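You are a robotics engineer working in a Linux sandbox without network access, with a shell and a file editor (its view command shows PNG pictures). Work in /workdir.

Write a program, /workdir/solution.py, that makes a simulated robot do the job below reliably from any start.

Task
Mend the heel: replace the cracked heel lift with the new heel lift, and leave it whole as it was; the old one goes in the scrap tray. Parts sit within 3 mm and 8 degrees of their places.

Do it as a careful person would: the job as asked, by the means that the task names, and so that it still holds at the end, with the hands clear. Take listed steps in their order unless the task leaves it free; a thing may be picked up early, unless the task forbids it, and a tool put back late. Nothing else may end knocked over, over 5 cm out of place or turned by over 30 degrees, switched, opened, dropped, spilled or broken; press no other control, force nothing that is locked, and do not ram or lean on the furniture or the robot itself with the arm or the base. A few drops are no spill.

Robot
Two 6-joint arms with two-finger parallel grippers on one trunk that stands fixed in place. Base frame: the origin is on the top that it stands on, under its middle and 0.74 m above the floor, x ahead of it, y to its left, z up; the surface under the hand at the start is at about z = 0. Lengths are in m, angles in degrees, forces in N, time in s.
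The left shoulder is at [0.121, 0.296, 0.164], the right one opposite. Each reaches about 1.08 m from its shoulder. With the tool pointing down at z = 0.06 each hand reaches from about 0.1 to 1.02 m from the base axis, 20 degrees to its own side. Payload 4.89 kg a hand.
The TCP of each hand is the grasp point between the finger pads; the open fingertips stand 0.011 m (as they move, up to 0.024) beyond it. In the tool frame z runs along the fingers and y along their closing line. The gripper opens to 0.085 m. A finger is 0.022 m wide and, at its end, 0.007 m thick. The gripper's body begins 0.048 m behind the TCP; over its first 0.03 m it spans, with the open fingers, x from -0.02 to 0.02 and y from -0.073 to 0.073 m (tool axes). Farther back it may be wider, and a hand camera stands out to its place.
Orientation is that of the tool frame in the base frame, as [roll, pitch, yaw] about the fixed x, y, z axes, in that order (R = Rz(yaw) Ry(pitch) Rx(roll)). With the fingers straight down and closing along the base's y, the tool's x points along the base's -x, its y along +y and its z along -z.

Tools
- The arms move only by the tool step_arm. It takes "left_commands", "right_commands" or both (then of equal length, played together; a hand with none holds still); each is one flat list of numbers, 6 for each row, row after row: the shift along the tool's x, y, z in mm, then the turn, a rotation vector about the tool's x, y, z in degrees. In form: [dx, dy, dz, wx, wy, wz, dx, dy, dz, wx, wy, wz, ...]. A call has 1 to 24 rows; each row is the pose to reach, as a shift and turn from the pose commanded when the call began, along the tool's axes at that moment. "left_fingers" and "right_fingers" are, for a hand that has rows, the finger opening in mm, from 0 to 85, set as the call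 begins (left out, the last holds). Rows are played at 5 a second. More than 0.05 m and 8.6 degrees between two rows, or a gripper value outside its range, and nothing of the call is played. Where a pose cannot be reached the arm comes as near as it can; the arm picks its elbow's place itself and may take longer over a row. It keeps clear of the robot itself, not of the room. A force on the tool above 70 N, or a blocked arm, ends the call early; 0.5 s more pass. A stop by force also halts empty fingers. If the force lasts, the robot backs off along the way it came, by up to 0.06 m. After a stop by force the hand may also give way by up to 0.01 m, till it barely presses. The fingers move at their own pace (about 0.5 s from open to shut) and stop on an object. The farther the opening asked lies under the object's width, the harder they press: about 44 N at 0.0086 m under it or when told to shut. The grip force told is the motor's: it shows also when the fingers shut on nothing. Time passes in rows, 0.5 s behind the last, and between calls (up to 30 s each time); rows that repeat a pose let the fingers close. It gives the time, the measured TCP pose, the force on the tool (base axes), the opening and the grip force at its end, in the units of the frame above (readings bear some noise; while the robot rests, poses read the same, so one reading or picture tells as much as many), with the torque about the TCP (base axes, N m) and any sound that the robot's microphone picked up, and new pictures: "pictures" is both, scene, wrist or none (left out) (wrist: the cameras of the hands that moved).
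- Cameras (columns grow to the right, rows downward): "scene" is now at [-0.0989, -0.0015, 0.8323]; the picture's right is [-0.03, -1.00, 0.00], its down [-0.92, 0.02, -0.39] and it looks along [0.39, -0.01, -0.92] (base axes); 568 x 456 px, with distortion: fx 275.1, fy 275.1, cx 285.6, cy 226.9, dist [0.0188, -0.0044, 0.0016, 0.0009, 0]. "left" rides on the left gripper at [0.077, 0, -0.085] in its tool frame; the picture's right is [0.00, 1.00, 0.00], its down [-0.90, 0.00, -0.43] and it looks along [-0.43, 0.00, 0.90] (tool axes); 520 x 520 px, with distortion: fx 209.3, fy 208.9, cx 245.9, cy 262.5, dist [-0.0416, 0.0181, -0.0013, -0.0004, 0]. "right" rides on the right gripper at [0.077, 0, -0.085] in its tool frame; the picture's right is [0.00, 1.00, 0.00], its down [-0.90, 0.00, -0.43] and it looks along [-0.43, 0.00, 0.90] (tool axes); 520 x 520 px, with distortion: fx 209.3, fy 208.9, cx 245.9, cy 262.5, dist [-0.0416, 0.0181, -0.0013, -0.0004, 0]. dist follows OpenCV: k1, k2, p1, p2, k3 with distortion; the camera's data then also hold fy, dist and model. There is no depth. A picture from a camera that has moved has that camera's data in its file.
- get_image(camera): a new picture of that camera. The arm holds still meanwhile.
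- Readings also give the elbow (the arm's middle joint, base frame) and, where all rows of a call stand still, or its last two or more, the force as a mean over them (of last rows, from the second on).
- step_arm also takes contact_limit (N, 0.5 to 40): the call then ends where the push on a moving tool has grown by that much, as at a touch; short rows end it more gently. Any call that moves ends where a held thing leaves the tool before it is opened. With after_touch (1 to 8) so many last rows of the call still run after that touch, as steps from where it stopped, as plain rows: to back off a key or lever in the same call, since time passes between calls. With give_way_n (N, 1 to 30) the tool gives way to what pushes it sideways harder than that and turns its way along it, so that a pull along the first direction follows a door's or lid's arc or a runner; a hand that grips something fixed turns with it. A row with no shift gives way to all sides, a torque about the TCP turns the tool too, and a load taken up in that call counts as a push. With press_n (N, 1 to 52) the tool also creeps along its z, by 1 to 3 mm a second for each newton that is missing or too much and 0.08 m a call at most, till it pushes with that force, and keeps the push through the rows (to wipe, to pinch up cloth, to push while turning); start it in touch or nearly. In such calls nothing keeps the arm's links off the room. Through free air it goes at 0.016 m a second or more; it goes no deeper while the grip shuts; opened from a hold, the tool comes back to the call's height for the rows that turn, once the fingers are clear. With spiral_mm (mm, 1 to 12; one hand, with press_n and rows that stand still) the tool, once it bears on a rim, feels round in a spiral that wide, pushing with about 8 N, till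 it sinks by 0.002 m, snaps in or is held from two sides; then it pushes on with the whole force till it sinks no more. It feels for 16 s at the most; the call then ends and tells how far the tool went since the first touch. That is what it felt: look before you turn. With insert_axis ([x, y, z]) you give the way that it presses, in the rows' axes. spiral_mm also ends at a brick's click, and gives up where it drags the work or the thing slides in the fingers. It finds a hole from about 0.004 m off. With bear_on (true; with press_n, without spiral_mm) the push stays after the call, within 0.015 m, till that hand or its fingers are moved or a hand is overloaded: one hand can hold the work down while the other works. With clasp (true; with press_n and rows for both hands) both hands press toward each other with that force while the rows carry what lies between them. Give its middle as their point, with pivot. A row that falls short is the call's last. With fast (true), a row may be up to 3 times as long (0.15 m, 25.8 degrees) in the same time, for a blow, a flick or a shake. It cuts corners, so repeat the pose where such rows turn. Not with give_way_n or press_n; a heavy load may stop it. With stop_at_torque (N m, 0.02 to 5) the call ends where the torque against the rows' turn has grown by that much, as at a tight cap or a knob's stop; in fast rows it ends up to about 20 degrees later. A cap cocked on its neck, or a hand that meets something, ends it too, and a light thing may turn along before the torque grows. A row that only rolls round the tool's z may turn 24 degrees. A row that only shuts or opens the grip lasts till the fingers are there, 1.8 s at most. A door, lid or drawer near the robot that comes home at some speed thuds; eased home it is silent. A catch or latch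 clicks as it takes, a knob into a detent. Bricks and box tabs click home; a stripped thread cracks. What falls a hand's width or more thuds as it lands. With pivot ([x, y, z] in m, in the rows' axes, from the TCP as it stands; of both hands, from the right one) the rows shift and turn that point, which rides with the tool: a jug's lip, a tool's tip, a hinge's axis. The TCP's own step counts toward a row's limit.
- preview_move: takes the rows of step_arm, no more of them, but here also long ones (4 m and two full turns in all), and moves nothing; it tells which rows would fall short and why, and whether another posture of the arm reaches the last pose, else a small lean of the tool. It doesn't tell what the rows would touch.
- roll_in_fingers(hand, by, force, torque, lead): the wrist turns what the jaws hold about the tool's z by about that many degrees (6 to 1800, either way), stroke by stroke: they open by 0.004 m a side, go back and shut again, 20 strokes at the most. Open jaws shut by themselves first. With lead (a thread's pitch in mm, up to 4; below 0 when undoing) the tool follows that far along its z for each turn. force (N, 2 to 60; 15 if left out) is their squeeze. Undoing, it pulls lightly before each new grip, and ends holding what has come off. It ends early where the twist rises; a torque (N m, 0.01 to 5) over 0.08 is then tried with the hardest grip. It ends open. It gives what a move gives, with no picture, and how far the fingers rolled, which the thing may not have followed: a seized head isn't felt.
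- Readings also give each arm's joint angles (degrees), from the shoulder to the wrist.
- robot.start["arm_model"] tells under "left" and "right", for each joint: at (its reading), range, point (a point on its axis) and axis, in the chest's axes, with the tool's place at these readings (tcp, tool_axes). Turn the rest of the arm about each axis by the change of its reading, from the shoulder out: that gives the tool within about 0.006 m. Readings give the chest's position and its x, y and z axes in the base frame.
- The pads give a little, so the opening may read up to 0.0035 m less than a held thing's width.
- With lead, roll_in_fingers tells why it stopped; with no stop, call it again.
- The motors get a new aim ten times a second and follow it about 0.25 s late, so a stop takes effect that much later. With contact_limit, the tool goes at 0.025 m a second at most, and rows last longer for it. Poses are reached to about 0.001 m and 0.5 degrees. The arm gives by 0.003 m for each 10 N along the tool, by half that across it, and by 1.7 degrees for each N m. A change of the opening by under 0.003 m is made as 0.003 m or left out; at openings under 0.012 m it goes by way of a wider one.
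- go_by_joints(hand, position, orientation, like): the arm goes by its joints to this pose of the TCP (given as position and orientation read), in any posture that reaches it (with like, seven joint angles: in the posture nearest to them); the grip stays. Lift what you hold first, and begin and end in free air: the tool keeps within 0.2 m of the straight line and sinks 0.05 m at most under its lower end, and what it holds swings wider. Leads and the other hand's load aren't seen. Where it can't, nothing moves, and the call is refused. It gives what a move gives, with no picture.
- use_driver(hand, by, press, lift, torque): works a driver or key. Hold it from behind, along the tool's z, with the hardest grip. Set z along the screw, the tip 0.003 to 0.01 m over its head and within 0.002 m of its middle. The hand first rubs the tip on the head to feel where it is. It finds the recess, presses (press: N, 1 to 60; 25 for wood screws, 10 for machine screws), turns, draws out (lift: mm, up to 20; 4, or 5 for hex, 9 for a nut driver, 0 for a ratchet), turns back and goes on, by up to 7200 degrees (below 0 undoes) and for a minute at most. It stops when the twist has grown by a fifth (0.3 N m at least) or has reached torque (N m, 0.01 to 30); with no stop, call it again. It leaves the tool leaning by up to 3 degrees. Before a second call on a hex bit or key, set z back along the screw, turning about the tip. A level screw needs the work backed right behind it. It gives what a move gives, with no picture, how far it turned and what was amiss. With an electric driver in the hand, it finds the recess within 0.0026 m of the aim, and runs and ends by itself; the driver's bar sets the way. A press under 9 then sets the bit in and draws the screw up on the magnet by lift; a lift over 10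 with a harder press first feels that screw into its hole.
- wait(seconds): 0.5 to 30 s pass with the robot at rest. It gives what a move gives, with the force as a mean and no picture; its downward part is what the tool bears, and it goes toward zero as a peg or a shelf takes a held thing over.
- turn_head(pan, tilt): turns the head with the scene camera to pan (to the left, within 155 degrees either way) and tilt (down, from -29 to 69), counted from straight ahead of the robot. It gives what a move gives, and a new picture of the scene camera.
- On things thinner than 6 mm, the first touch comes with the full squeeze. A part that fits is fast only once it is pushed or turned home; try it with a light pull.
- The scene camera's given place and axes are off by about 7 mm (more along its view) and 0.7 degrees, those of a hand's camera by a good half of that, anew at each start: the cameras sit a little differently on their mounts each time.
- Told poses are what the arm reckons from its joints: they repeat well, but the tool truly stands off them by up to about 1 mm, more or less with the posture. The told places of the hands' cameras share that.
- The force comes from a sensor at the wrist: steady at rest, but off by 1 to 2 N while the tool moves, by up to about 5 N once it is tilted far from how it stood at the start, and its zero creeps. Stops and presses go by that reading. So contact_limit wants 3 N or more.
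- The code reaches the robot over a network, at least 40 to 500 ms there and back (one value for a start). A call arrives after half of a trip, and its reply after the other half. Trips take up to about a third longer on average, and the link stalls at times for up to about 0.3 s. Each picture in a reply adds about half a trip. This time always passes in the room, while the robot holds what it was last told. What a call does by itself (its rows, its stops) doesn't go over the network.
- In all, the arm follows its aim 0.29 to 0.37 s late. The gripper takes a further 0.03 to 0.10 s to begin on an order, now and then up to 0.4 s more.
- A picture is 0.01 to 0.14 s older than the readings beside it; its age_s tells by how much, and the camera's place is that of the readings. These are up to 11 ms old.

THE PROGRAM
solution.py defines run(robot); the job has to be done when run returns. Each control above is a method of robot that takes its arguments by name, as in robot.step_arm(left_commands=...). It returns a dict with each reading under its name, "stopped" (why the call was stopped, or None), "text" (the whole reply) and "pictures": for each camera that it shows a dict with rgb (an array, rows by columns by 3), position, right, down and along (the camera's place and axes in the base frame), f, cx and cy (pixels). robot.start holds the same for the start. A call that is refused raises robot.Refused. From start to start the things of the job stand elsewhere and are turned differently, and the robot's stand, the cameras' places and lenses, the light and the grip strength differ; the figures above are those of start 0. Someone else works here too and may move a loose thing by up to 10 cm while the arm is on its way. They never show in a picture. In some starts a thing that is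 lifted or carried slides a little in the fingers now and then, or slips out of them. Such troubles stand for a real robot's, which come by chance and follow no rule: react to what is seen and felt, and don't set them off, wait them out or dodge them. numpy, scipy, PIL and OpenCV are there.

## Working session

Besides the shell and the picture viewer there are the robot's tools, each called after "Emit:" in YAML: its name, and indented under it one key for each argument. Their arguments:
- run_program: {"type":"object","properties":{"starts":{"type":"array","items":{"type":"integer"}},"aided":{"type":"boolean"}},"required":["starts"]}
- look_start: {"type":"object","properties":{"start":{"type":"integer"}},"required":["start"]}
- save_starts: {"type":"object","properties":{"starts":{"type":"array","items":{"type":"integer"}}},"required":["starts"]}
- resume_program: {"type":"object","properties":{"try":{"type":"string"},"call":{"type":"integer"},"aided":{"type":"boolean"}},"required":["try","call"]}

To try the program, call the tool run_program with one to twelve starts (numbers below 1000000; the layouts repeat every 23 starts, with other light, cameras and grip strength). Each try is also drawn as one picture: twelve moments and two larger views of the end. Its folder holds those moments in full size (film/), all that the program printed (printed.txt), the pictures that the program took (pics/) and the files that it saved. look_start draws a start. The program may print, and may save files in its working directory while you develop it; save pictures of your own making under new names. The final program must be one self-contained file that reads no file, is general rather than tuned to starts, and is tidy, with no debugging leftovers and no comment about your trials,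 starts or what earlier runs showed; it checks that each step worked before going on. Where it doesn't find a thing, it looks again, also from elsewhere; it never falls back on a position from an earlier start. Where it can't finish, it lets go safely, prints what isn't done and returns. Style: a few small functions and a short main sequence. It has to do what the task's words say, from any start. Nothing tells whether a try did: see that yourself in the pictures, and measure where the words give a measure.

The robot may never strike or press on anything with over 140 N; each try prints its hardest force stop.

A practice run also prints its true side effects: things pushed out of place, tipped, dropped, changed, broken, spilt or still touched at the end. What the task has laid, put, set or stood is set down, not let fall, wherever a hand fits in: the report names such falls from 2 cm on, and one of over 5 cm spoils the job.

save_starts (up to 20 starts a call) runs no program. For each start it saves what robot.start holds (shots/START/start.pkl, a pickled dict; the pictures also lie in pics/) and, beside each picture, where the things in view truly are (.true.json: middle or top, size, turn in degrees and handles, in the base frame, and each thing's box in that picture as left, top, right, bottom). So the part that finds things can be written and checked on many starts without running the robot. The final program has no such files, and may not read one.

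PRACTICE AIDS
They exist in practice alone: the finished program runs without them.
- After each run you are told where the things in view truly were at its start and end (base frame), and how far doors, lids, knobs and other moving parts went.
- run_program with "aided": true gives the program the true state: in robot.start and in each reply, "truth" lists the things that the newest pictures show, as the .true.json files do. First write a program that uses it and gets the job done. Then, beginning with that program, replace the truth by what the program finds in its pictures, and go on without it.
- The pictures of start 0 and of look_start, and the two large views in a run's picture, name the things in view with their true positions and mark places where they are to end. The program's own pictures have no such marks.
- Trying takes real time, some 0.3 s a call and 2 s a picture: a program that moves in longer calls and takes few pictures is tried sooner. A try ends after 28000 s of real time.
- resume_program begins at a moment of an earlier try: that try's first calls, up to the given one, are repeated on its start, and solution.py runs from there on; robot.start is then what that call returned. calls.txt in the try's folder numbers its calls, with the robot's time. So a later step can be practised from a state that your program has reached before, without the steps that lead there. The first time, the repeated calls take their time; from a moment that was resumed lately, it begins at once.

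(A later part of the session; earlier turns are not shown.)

```bash
cd /workdir; cat build.sh; wc -l src/*; cat src/a_head.py src/b_see.py
```

```text
#!/bin/bash
cd /workdir; cat src/[a-f]_*.py > sol.py
if [ "$1" = final ]; then cp sol.py solution.py; else cat sol.py src/z_dev.py $1 > solution.py; fi
python3 -c "import solution" && wc -l sol.py
   78 src/a_head.py
  201 src/b_see.py
  187 src/c_room.py
  165 src/d_arm.py
  136 src/e_find.py
  280 src/f_job.py
   56 src/z_dev.py
 1103 total
"""Replace the cracked lift in the heel of a shoe that stands sole up on a last.

The heel is a stack of D-shaped plates on two pins. The plates above the cracked lift are set
aside on the mat, the cracked lift goes into the scrap tray, the stack is built up again on the
new lift, and the rubber tip is pressed home.

Lengths are in m and angles in degrees, in the base frame.
A place is [x, y, z, yaw, pitch, roll]; a plate's is the middle of its top, x toward its flat edge.
A pose of a tool is [x, y, z, yaw, lean]; the lean is a turn about the fingers' closing line.
"""
from collections import namedtuple
from functools import cache, partial
from itertools import product

import cv2
import numpy as np
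from scipy import ndimage
from scipy.optimize import least_squares
from scipy.sparse.csgraph import dijkstra
from scipy.spatial.distance import cdist
from scipy.spatial.transform import Rotation

TIP, NARROW, MEDIUM = "rubber heel tip", "narrow heel lift", "medium heel lift"
CRACKED, NEW = "cracked heel lift", "new heel lift"
SHOE, TRAY, LEAFLET, MAT = "shoe", "scrap tray", "leaflet", "mat"

WIDTH = {TIP: 0.046, NARROW: 0.049, MEDIUM: 0.052, CRACKED: 0.055, NEW: 0.055}
LEVEL = {TIP: 3, NARROW: 2, MEDIUM: 1, CRACKED: 0, NEW: 0}
THICKNESS = 0.010
HEEL_HEIGHT = 0.175
PIN_LENGTH = 0.036
TRAY_HALF, TRAY_FLOOR, TRAY_RIM = (0.065, 0.055), 0.003, 0.025
LEAFLET_HALF, LEAFLET_HEIGHT = (0.21, 0.067), 0.265

# Bounds of log(red / green), log(blue / green) and log(green), counted from those of the mat.
COLOUR = {
    MAT: ((-0.40, -0.25, -1.6), (0.18, 0.12, 0.8)),
    TRAY: ((0.42, -4.00, -1.2), (1.10, -0.56, 1.0)),
    SHOE: ((0.45, -0.60, -0.4), (0.80, -0.24, 0.8)),
    NEW: ((0.48, -0.72, -0.7), (0.85, -0.28, 0.9)),
    NARROW: ((0.33, -0.38, -0.3), (0.55, -0.11, 1.2)),
    MEDIUM: ((0.60, -0.70, -1.8), (1.40, -0.14, -0.2)),
    CRACKED: ((0.27, -0.28, -1.2), (0.60, 0.06, 0.2)),
    TIP: ((0.24, -0.22, -2.6), (0.60, 0.14, -0.3)),
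}
WIDE_OPEN = 0.085
UP = np.array([0.0, 0.0, 1.0])


class Setback(Exception):
    """A step did not work and may be tried again."""


def wrap(angle):
    return (angle + 180.0) % 360.0 - 180.0


def place_at(x, y, z, yaw):
    return np.array([x, y, z, yaw, 0.0, 0.0])


def axes_of(place):
    return Rotation.from_euler("ZYX", place[3:], degrees=True).as_matrix()


def to_base(place, points):
    return np.asarray(points) @ axes_of(place).T + place[:3]


def shifted(place, by):
    """Places or poses, moved along the base's axes."""
    return np.concatenate([place[..., :3] + by, place[..., 3:]], axis=-1)


def apart(a, b):
    return float(np.linalg.norm(a[:2] - b[:2]))


# ---------------------------------------------------------------- seeing

class View:
    """A picture with its camera; mount is the camera's shift and turn in its own axes."""

    def __init__(self, picture, mount=np.zeros(6)):
        self.picture = picture
        self.rgb = cv2.GaussianBlur(np.asarray(picture["rgb"], np.float32), (0, 0), 0.7)
        red, green, blue = cv2.split(np.log(cv2.GaussianBlur(self.rgb, (0, 0), 0.7) + 3))
        tone = np.dstack([red - green, blue - green, green])
        teal = (tone[..., 0] < -0.1) & (tone[..., 0] + tone[..., 1] < -0.22) & (tone[..., 1] < 0.07)
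        self.tone = tone - np.median(tone[teal] if teal.any() else tone.reshape(-1, 3), axis=0)
        self.remount(mount)

    def remount(self, mount):
        told = np.column_stack([self.picture[axis] for axis in ("right", "down", "along")])
        self.position = self.picture["position"] + told @ mount[:3]
        self.axes = told @ Rotation.from_rotvec(mount[3:], degrees=True).as_matrix()

    def project(self, points):
        local = (points - self.position) @ self.axes
        depth = np.maximum(local[..., 2], 1e-3)
        x, y = np.clip(local[..., 0] / depth, -2, 2), np.clip(local[..., 1] / depth, -2, 2)
        lens = self.picture
        k1, k2, p1, p2, k3 = lens.get("dist", np.zeros(5))
        r2 = np.minimum(x * x + y * y, 3.5)
        radial = 1 + r2 * (k1 + r2 * (k2 + r2 * k3))
        u = x * radial + 2 * p1 * x * y + p2 * (r2 + 2 * x * x)
        v = y * radial + 2 * p2 * x * y + p1 * (r2 + 2 * y * y)
        return np.stack([u * lens["f"] + lens["cx"], v * lens.get("fy", lens["f"]) + lens["cy"]], -1)

    def shows(self, names, grid):
        """For each name, how far its colour is seen at the points of a grid (0 to 1)."""
        pixels = self.project(grid).astype(np.float32)
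        masks = [cv2.inRange(self.tone, *COLOUR[name]).astype(np.float32) / 255 for name in names]
        return [cv2.remap(mask, pixels, None, cv2.INTER_LINEAR) for mask in masks]


def level_grid(middle, half, z, cell):
    x, y = (m + cell * np.arange(-round(h / cell), round(h / cell) + 1) for m, h in zip(middle, half))
    return np.stack(np.broadcast_arrays(x[:, None], y[None, :], z), -1)


def table_grid(z, cell=0.004):
    return level_grid((0.35, 0.1), (0.45, 0.8), z, cell)


def plate_outline(width, x, y):
    """Signed distance from a plate's outline."""
    return np.where(x < 0, np.hypot(x, y), np.maximum(x, abs(y))) - width / 2


def box_outline(half, x, y):
    return np.maximum(abs(x) - half[0], abs(y) - half[1])


def forepart_outline(x, y):
    return (np.hypot((x - 0.148) / 0.072, y / 0.045) - 1) * 0.05


def stencil(outline, extent, yaw, cell):
    """Weights that add up to 1/2 inside an outline and to -1/2 in a band around it."""
    local = level_grid((0, 0), (extent, extent), 0.0, cell) @ axes_of(place_at(0, 0, 0, yaw))
    distance = outline(local[..., 0], local[..., 1])
    inside = np.clip(-distance / 0.004, 0, 1) * (distance > -0.03)
    around = np.clip(distance / 0.004, 0, 1) * (distance < 0.011)
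    return (inside / inside.sum() - around / around.sum()).astype(np.float32) / 2


def best_match(grid, layers, extent, yaws):
    """Score and place at which outlines best fit their evidence; layers pairs the two."""
    cell = grid[1, 0, 0] - grid[0, 0, 0]
    best = (-np.inf, None)
    for yaw in yaws:
        score = np.mean([cv2.filter2D(evidence, -1, stencil(outline, extent, yaw, cell),
                                      borderType=cv2.BORDER_REPLICATE)
                         for evidence, outline in layers], axis=0)
        peak = np.unravel_index(score.argmax(), score.shape)
        if score[peak] > best[0]:
            best = (float(score[peak]), place_at(*grid[peak], yaw))
    return best


def evidence_of(view, name, grid):
    """1 where a thing's colour is seen, -1 on bare ground, near 0 where it may be hidden."""
    own, mat, tray = view.shows((name, MAT, TRAY), grid)
    return own - (1 - own) * (0.2 + 0.8 * np.maximum(mat, tray))


def match_shoe(view):
    grid = table_grid(HEEL_HEIGHT - 0.005)
    tip = 2 * view.shows([TIP], grid)[0] - 1
    layers = [(tip, partial(plate_outline, WIDTH[TIP])), (evidence_of(view, SHOE, grid), forepart_outline)]
    return best_match(grid, layers, 0.24, range(-180, 180, 5))


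def match_tray(view):
    grid = table_grid(0.7 * TRAY_RIM)
    layers = [(evidence_of(view, TRAY, grid), partial(box_outline, TRAY_HALF))]
    return best_match(grid, layers, 0.105, range(-90, 90, 5))


def match_leaflet(bare):
    """The leaflet faces the robot and hides a long box of the mat from all sides."""
    layers = [(1 - 2 * bare, partial(box_outline, LEAFLET_HALF))]
    return best_match(table_grid(0.0), layers, 0.24, range(-150, -29, 2))


def match_plate(view, name, grid, yaws=range(-180, 180, 10), taken=()):
    """Best match for a plate on a grid, leaving out the places that other plates have taken."""
    evidence = evidence_of(view, name, grid)
    for other in taken:
        evidence[np.linalg.norm(grid - other[:3], axis=-1) < 0.022] = -1
    return best_match(grid, [(evidence, partial(plate_outline, WIDTH[name]))], 0.055, yaws)


def plate_rim(width):
    """Points along the top edge of a plate, and their outward directions."""
    arc = np.radians(np.linspace(90, 270, 31))
    round_end = np.column_stack([np.cos(arc), np.sin(arc)])
    sides = [(along, side) for side in (1, -1) for along in np.linspace(0.08, 0.9, 10)]
    flat_end = [(1, across) for across in np.linspace(-0.88, 0.88, 18)]
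    points = np.vstack([round_end, sides, flat_end]) * width / 2
    outward = np.vstack([round_end, [(0, side) for _, side in sides], [(1, 0)] * len(flat_end)])
    return np.pad(points, ((0, 0), (0, 1))), np.pad(outward, ((0, 0), (0, 1)))


def plate_edges(name, opening=1.0):
    """The upper and lower edge of a plate, whose wall flares; between the fingers it may be squeezed."""
    squeeze = (1, min((opening + 0.0002) / WIDTH[name], 1), 1)
    upper, outward = plate_rim(WIDTH[name] - 0.0007)
    lower = plate_rim(WIDTH[name] + 0.0021)[0] - THICKNESS * UP
    return np.array([upper, lower]) * squeeze, outward


Sighting = namedtuple("Sighting", "points pixels normals found")


def find_edges(view, edges, place, reach):
    """The sharpest change of colour within reach pixels of each visible point of a plate's edges."""
    points, outward = edges
    pixels = view.project(to_base(place, points))
    along = view.project(to_base(place, points + 1e-4 * np.cross(UP, outward))) - pixels
    normals = along[..., ::-1] * (-1, 1) / (np.linalg.norm(along, axis=-1, keepdims=True) + 1e-12)
    wall = np.sum((pixels[1] - pixels[0]) * normals[0], axis=-1)
    distinct = np.array([(wall < 1) | (wall > 3), wall > 3])
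    points, pixels, normals = points[distinct], pixels[distinct], normals[distinct]
    steps = np.arange(-reach - 2, reach + 2.01, 0.125)
    lines = (pixels[:, None] + steps[:, None] * normals[:, None]).astype(np.float32)
    profiles = cv2.remap(view.rgb, lines, None, cv2.INTER_CUBIC, borderMode=cv2.BORDER_REPLICATE)
    slope = ndimage.gaussian_filter1d(profiles, 4, axis=1, order=1)[:, 16:-16]
    sharpness = np.linalg.norm(slope - 0.6 * slope.mean(axis=2, keepdims=True), axis=2)
    peak = sharpness.argmax(axis=1)
    found = (peak > 0) & (peak < sharpness.shape[1] - 1) & (sharpness.max(axis=1) > 0.1)
    return Sighting(points, pixels + steps[16 + peak, None] * normals, normals, found)


def edge_errors(view, place, sighting):
    offsets = view.project(to_base(place, sighting.points)) - sighting.pixels
    return np.sum(offsets * sighting.normals, axis=1) * sighting.found


def softened(errors, scale):
    """Errors reshaped so that stray ones count for little in a least-squares fit."""
    return np.sign(errors) * scale * np.sqrt(np.log1p((errors / scale) ** 2))


def fit_plate(view, edges, guess, freedom):
    """Fit a plate's place to its edges; also gives the share of them that agrees.

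    freedom tells how far the plate may be off the guess along its own axes and in its angles.
    """
    def moved(change):
        return np.r_[to_base(guess, change[:3] * freedom[:3]), guess[3:] + change[3:] * freedom[3:]]

    change = np.zeros(6)
    for reach in (4, 3, 2, 1.5):
        sighting = find_edges(view, edges, moved(change), reach)
        change = least_squares(lambda c: np.r_[softened(edge_errors(view, moved(c), sighting), reach / 3), c],
                               change, xtol=1e-3, ftol=1e-4).x
    agrees = sighting.found & (abs(edge_errors(view, moved(change), sighting)) < 0.8)
    return float(agrees.mean()), moved(change)


def calibrate(sightings, guess, height):
    """The camera's mount and the tip's place, from its edges in several views and its height."""
    spread = np.array([0.005, 0.005, 0.01, 0.5, 0.5, 0.5])

    def errors(unknown):
        place = place_at(unknown[6], unknown[7], height, unknown[8])
        for view, _ in sightings:
            view.remount(unknown[:6])
        return np.concatenate([softened(edge_errors(view, place, sighting), scale) for view, sighting in sightings]
                              + [0.5 * unknown[:6] / spread])

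    unknown = np.r_[np.zeros(6), guess[[0, 1, 3]]]
    for scale in (10, 0.6):
        unknown = least_squares(errors, unknown, x_scale=np.r_[spread, 0.005, 0.005, 1.0]).x
    return unknown[:6], place_at(unknown[6], unknown[7], height, unknown[8]), float(np.mean(abs(errors(unknown))))
```

```bash
cd /workdir; cat src/c_room.py src/d_arm.py
```

```text
# ---------------------------------------------------------------- keeping clear

UPPER_ARM, FOREARM, SIDE_OFFSET, WRIST_LINK, HAND_LENGTH = 0.425, 0.392, 0.134, 0.100, 0.242
TRAVEL = np.array([1, 1, 1, 0.002, 0.004])  # how far the hand sweeps for each unit of a pose
Box = namedtuple("Box", "middle axes half rounding")


def box_on(place, middle, half, rounding=0.0, pitch=0.0, roll=0.0):
    return Box(to_base(place, middle), axes_of(np.r_[place[:4], pitch, roll]), np.array(half), rounding)


def on_mat(place):
    return place_at(place[0], place[1], 0.0, place[3])


def fixed_boxes():
    """The robot's head post, and bounds that keep the arms off the walls to the right and ahead."""
    origin = place_at(0, 0, 0, 0)
    return [box_on(origin, (0, 0, -0.02), (0, 0, 0.045), 0.062),
            box_on(origin, (-0.03, 0, 0.112), (0.097, 0.025, 0.014), 0.012),
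            box_on(origin, (-0.06, 0, 0.45), (0, 0, 0.36), 0.036, pitch=-9),
            box_on(origin, (-0.12, 0, 0.83), (0, 0, 0), 0.11),
            box_on(origin, (0, -1.525, 0), (2, 1, 2)), box_on(origin, (1.72, 0, 0), (1, 2, 2))]


def shoe_boxes(heel):
    foot = on_mat(heel)
    return [box_on(foot, (0.022, 0, 0.004), (0.04, 0.04, 0.002), 0.006),
            box_on(foot, (0.022, 0, 0.04), (0, 0, 0.04), 0.022),
            box_on(foot, (0.008, 0, 0.105), (0.028, 0.013, 0.008), 0.02),
            box_on(foot, (0, 0, 0.15), (0.014, 0.002, 0.022)),
            box_on(foot, (0.09, 0, 0.132), (0.042, 0.03, 0.017), 0.01, pitch=-26),
            box_on(foot, (0.148, 0, 0.15), (0.027, 0.038, 0.015), 0.01),
            box_on(foot, (0.188, 0, 0.156), (0.019, 0.024, 0.008), 0.01)]


def tray_boxes(tray):
    (a, b), h = TRAY_HALF, TRAY_RIM / 2
    walls = [((s * a, 0, h), (0.002, b, h)) for s in (1, -1)] + [((0, s * b, h), (a, 0.002, h)) for s in (1, -1)]
    return [box_on(on_mat(tray), middle, half) for middle, half in walls]


def leaflet_boxes(leaflet):
    (a, b), h = LEAFLET_HALF, LEAFLET_HEIGHT / 2
    slope = np.degrees(np.arctan2(h, b))
    return [box_on(on_mat(leaflet), (0, 0, h), (a, np.hypot(b, h), 0), 0.012, roll=slope),
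            box_on(on_mat(leaflet), (0, 0.03, 0), (a, b + 0.03, 0), 0.012)]


def boxes_of(name, place):
    if name in WIDTH:
        return [box_on(place, -THICKNESS / 2 * UP, (WIDTH[name] / 2, WIDTH[name] / 2, THICKNESS / 2))]
    return {SHOE: shoe_boxes, TRAY: tray_boxes, LEAFLET: leaflet_boxes}[name](place)


def tool_axes(poses):
    poses = np.asarray(poses, float)
    angles = np.stack([poses[..., 3], 180 + poses[..., 4]], -1)
    return Rotation.from_euler("ZY", angles.reshape(-1, 2), degrees=True).as_matrix().reshape(*poses.shape[:-1], 3, 3)


def backed_off(poses, by=0.04):
    return shifted(poses, -by * tool_axes(poses)[..., 2])


def finger_reach(opening):
    """How far the fingertips stand beyond the TCP; they swing forward as they close."""
    return np.sqrt(0.0572 ** 2 - (opening / 2 - 0.0055) ** 2) - 0.0327


def hand_balls(opening):
    """Rows of x, y, z (tool frame) and radius that cover the hand."""
    gap, tip = opening / 2, finger_reach(opening)
    finger = [(x, gap + 0.0035, tip - 0.004, 0.005) for x in (-0.007, 0.007)]
    finger += [(0, gap + 0.004, tip - back, 0.013) for back in (0.018, 0.034)]
    finger += [(0, gap + 0.016, tip - 0.054, 0.02), (0, gap, tip - 0.06, 0.022), (0, 0.054, -0.07, 0.021)]
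    balls = [(x, side * y, z, radius) for x, y, z, radius in finger for side in (1, -1)]
    balls += [(0, 0, z, 0.04) for z in (-0.08, -0.105, -0.13, -0.155, -0.18)]
    balls += [(0.083, 0, -0.097, 0.025), (0.055, 0, -0.11, 0.016), (-0.037, 0, -0.1, 0.03)]
    return np.array(balls)


def arm_balls(arm, poses):
    """Balls that cover the upper arm, forearm and wrist at each pose, and the joints' slack as a gap."""
    axes = tool_axes(poses)
    wrist = poses[:, :3] - HAND_LENGTH * axes[:, :, 2]
    radius, bearing = arm.bearing(wrist)
    ahead = np.column_stack([np.cos(bearing), np.sin(bearing), 0 * bearing])
    aside = arm.sense * np.cross(ahead, UP)
    link = arm.sense * np.cross(aside, axes[:, :, 2])
    link /= np.linalg.norm(link, axis=1, keepdims=True)
    cuff = wrist - WRIST_LINK * link - SIDE_OFFSET * aside
    out, high = np.sum((cuff - arm.base) * ahead, axis=1), cuff[:, 2] - arm.base[2]
    span = np.hypot(out, high)
    rise = np.arctan2(high, out) + np.arccos(np.clip(
        (UPPER_ARM ** 2 + span ** 2 - FOREARM ** 2) / (2 * UPPER_ARM * span), -1, 1))
    elbow = arm.base + UPPER_ARM * (np.cos(rise)[:, None] * ahead + np.sin(rise)[:, None] * UP)
    twist_left = np.arccos(np.clip(np.sum(axes[:, :, 0] * link, axis=1), -1, 1))
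    slack = np.min([4 * (span - 0.155), 4 * (0.812 - span), 2 * (radius - 0.19), (2.75 - rise) / 2,
                    (twist_left - 0.11) / 4], axis=0)

    def rod(start, end, count, thickness):
        return [np.column_stack([start + t * (end - start), np.full(len(poses), thickness)])
                for t in np.linspace(0, 1, count)]

    base = arm.base + 0 * aside
    links = (rod(base - 0.14 * UP, base, 3, 0.085) + rod(base, base + 0.15 * aside, 4, 0.08)
             + rod(base + 0.138 * aside, elbow + 0.138 * aside, 9, 0.066),
             rod(elbow + 0.02 * aside, elbow + 0.15 * aside, 4, 0.064) + rod(elbow, cuff, 9, 0.052),
             rod(cuff, cuff, 1, 0.068) + rod(cuff + 0.04 * aside, cuff + SIDE_OFFSET * aside, 3, 0.058)
             + rod(wrist - 0.115 * link, wrist, 4, 0.058) + rod(wrist - 0.02 * axes[:, :, 2], wrist, 1, 0.05))
    return [np.stack(balls, 1) for balls in links], slack


def placed(hand, poses):
    middles = poses[:, None, :3] + hand[:, :3] @ tool_axes(poses).transpose(0, 2, 1)
    return np.dstack([middles, np.broadcast_to(hand[:, 3], middles.shape[:2])])


def gap_between(balls, others):
    a, b = balls[..., :3], others[..., :3].transpose(0, 2, 1)
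    squares = np.sum(a * a, axis=2, keepdims=True) + np.sum(b * b, axis=1, keepdims=True) - 2 * a @ b
    return (np.sqrt(abs(squares)) - balls[:, :, None, 3] - others[:, None, :, 3]).min(axis=(1, 2))


def gap_to_box(balls, box):
    beyond = abs((balls[..., :3] - box.middle) @ box.axes) - box.half
    return (np.linalg.norm(np.maximum(beyond, 0), axis=-1) - box.rounding - balls[..., 3]).min(axis=-1)


def clearances(arm, other, boxes, hand, poses):
    """The gaps that the arm leaves at each pose (rows) to each obstacle (columns)."""
    (upper_arm, forearm, wrist), slack = arm_balls(arm, poses)
    hand = placed(hand, poses)
    moving = np.hstack([forearm, wrist, hand])
    bulky = moving[:, moving[0, :, 3] > 0.015]
    other_arm = np.hstack(arm_balls(other, other.pose[None])[0] + [placed(hand_balls(WIDE_OPEN), other.pose[None])])
    return np.column_stack([gap_to_box(moving, box) for box in boxes] + [
        slack, (bulky[..., 2] - bulky[..., 3]).min(axis=1),
        gap_between(hand, np.hstack([upper_arm, forearm])), gap_between(moving, other_arm)])


def ways_out(pose):
    backed = [backed_off(pose, by) for by in ((0, 0.06, 0.12) if abs(pose[4]) > 8 else (0,))]
    return backed[1:] + [np.r_[p[:2], z, p[3:]] for p in backed for z in (0.09, 0.24, 0.34, 0.44) if z > p[2] + 0.01]


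def shortest_route(nodes, leg_is_clear):
    """The nodes on the way from the first node to the second, or None."""
    cost = cdist(nodes * TRAVEL, nodes * TRAVEL) + 0.05
    clear = cache(lambda a, b: leg_is_clear(nodes[a], nodes[b]))
    for _ in range(600):
        before = dijkstra(cost, indices=0, return_predecessors=True)[1]
        if before[1] < 0:
            break
        route = [1]
        while route[0] != 0:
            route.insert(0, before[route[0]])
        blocked = next((leg for leg in zip(route, route[1:]) if not clear(*leg)), None)
        if blocked is None:
            return list(nodes[route[1:]])
        cost[blocked] = 0
    return None


def poses_along(start, goal):
    return np.linspace(start, goal, 2 + int(np.linalg.norm((goal - start) * TRAVEL) / 0.015))


def plan_path(gaps_at, start, goal):
    """Poses that lead from start to goal in straight legs, with as much room as can be had."""
    between = [np.r_[x, y, z, (start[3:] + goal[3:]) / 2]
               for x, y, z in product((0.2, 0.33, 0.46), np.arange(-0.25, 0.7, 0.15), (0.24, 0.34, 0.44, 0.6))]
    nodes = np.array([start, goal] + ways_out(start) + ways_out(goal) + between)
    at_ends = gaps_at(nodes[:2])

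    def roomy(poses, margin):
        near_ends = at_ends - 0.003 + 0.2 * cdist(poses * TRAVEL, nodes[:2] * TRAVEL)[..., None]
        return np.all(gaps_at(poses) >= np.minimum(margin, near_ends.min(axis=1)), axis=1)

    for margin in (0.025, 0.012, 0.004):
        route = shortest_route(nodes[roomy(nodes, margin)], lambda a, b: roomy(poses_along(a, b), margin).all())
        if route:
            return route
    raise Setback("the arm has no clear way")


# ---------------------------------------------------------------- moving

Grip = namedtuple("Grip", "turn lean")  # at turn 0 the hand's camera is over the plate's flat end
Load = namedtuple("Load", "name grip")
UPRIGHT = Grip(0, 0)
GIVE = 0.00042  # of the arm along the tool, for each newton


def tip_pose(point, yaw, lean, opening):
    """The tool pose whose fingertips are over a point and reach down to its height."""
    pose = np.r_[point, yaw, lean]
    axes, reach = tool_axes(pose), finger_reach(opening)
    middle, lowest = (axes @ (-0.011 * side, 0, reach) for side in (np.clip(lean / 45, -1, 1), np.sign(lean)))
    return shifted(pose, -np.r_[middle[:2], lowest[2]])


def grip_poses(name, places, grip):
    """The tool poses that hold a plate by its sides, the fingertips just above its underside."""
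    hold = tip_pose((0.003, 0, 0.002 - THICKNESS), 180 + grip.turn, grip.lean, WIDTH[name])
    x, y, z, yaw = np.moveaxis(places[..., :4], -1, 0)
    aside = complex(*hold[:2]) * np.exp(1j * np.radians(yaw))
    return np.stack([x + aside.real, y + aside.imag, z + hold[2], yaw + hold[3], 0 * z + hold[4]], -1)


def load_balls(load):
    """Balls in the tool frame that cover a held plate."""
    pose = grip_poses(load.name, place_at(0, 0, THICKNESS / 2, 0), load.grip)
    rim = plate_rim(WIDTH[load.name] - 0.007)[0][::4]
    return np.pad((rim - pose[:3]) @ tool_axes(pose), ((0, 0), (0, 1)), constant_values=0.006)


class Arm:
    def __init__(self, robot, side):
        self.robot, self.side, self.reply = robot, side, robot.start
        self.sense = 1 if side == "left" else -1
        self.base = np.add(robot.start["chest position"], robot.start["arm_model"][side]["point"][0])
        self.mount = np.zeros(6)
        self.load = None
        self.sounds = ""

    def read(self, what):
        return np.array(self.reply[f"{self.side}_{what}"])

    def bearing(self, wrist):
        """A wrist's distance from the arm's base axis, and the heading of the arm for it."""
        x, y = (wrist - self.base)[..., :2].T
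        radius = np.maximum(np.hypot(x, y), SIDE_OFFSET)
        return radius, np.arctan2(y, x) + self.sense * np.arcsin(SIDE_OFFSET / radius)

    def unwound(self, pose):
        """The same pose, with its yaw counted so that the last joint stays within its range."""
        heading = np.degrees(self.bearing(backed_off(pose, HAND_LENGTH)[:3])[1])
        return np.r_[pose[:3], heading + wrap(pose[3] - heading), pose[4]]

    @property
    def axes(self):
        return Rotation.from_euler("xyz", self.read("orientation"), degrees=True).as_matrix()

    @property
    def pose(self):
        axes = self.axes
        yaw, lean = np.arctan2(-axes[0, 1], axes[1, 1]), np.arctan2(axes[2, 0], -axes[2, 2])
        return self.unwound(np.r_[self.read("position"), np.degrees([yaw, lean])])

    @property
    def opening(self):
        return float(np.clip(self.read("opening"), 0, WIDE_OPEN))

    def holds(self, name):
        return abs(self.opening - WIDTH[name]) < 0.004

    def look(self):
        return View(self.robot.get_image(camera=self.side)["pictures"][self.side], self.mount)

    def play(self, rows, opening=None, **options):
        """One call of step_arm; gives why it stopped early, if it did."""
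        options[f"{self.side}_commands"] = np.ravel(rows).tolist()
        if opening is not None:
            options[f"{self.side}_fingers"] = 1000 * min(opening, WIDE_OPEN)
        self.reply = self.robot.step_arm(**options)
        self.sounds += "".join(line for line in self.reply["text"].splitlines() if line.startswith("heard"))
        if self.load and not self.holds(self.load.name):
            raise Setback(f"the {self.load.name} has left the fingers")
        return self.reply["stopped"]

    def stay(self, rows=2, **options):
        return self.play(np.zeros((rows, 6)), **options)

    def rows_to(self, poses):
        turns = Rotation.from_matrix(self.axes.T @ tool_axes(poses)).as_rotvec(degrees=True)
        return np.column_stack([1000 * (poses[:, :3] - self.read("position")) @ self.axes, turns])

    def move(self, goal, stride=0.035, **options):
        """Go straight to a pose; gives why the arm stopped on the way, if it did."""
        goal = self.unwound(goal)
        for _ in range(8):
            way = goal - self.pose
            count = int(max(np.linalg.norm(way[:3]) / stride, np.linalg.norm(way[3:]) / 7)) + 1
            stopped = self.play(self.rows_to(np.linspace(self.pose, goal, count + 1)[1:25]), **options)
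            if stopped and "left the tool" in stopped and not self.load:
                continue
            if stopped or count <= 24:
                return stopped
        return "the arm does not get on"

    def reach(self, goal, **options):
        stopped = self.move(goal, **options)
        if stopped or np.linalg.norm((self.unwound(goal) - self.pose) * TRAVEL) > 0.012:
            raise Setback(f"the {self.side} hand fell short ({stopped or 'out of reach'})")

    def feel(self, height, force=4, stride=0.0015):
        """Go slowly up or down to a height until something resists; tells whether it did."""
        return bool(self.move(np.r_[self.pose[:2], height, self.pose[3:]], stride, contact_limit=force))

    def press(self, force, rows=8, **options):
        """Push along the tool and ease off again."""
        idle = self.read("force")[2]
        self.stay(rows, press_n=force, **options)
        self.play([0, 0, -1000 * GIVE * max(self.read("force")[2] - idle, 0), 0, 0, 0])


class Bench:
    """The working arm, the idle one, and what is known of the things around them."""

    def __init__(self, robot):
        self.robot = robot
        self.arm, self.idle = Arm(robot, "left"), Arm(robot, "right")
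        self.places = {}  # the shoe's place is that of the tip on a whole heel
        self.lost = set()  # things that have to be looked for before they are handled
        self.bare = np.zeros(table_grid(0.0).shape[:2], np.float32)

    def seat(self, name):
        """A plate's place in the heel."""
        return shifted(self.places[SHOE], (LEVEL[name] - LEVEL[TIP]) * THICKNESS * UP)

    def boxes(self, but=None):
        held = self.arm.load and self.arm.load.name
        boxes = [box for name, place in self.places.items() if name not in (held, but) for box in boxes_of(name, place)]
        unknown_table = [box_on(place_at(0, 0, 0, 0), (0, 0, 0), (2, 2, LEAFLET_HEIGHT))]
        return fixed_boxes() + (boxes or unknown_table)

    def room(self, opening, poses, but=None, approach=(0, 0.04)):
        """The least gap that the arm leaves at each pose and on the last of its way there."""
        gaps = [clearances(self.arm, self.idle, self.boxes(but), hand_balls(opening),
                           backed_off(poses, by).reshape(-1, 5)) for by in approach]
        return np.min(gaps, axis=(0, 2)).reshape(poses.shape[:-1])


def follow_path(arm, other, boxes, goal):
    """Go to a pose around the obstacles; where it is narrow, go slowly and stop at a touch."""
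    hand = np.vstack([hand_balls(arm.opening)] + ([load_balls(arm.load)] if arm.load else []))
    for pose in plan_path(partial(clearances, arm, other, boxes, hand), arm.pose, arm.unwound(goal)):
        swept = placed(hand, poses_along(arm.pose, pose)[1:])
        narrow = min(gap_to_box(swept, box).min() for box in boxes) < 0.01
        arm.reach(pose, **(dict(stride=0.01, contact_limit=12) if narrow else {}))


def travel(bench, goal):
    follow_path(bench.arm, bench.idle, bench.boxes(), goal)


def park_idle_arm(bench):
    follow_path(bench.idle, bench.arm, bench.boxes(), np.array([0.105, -0.125, 0.70, 40, 0]))
```

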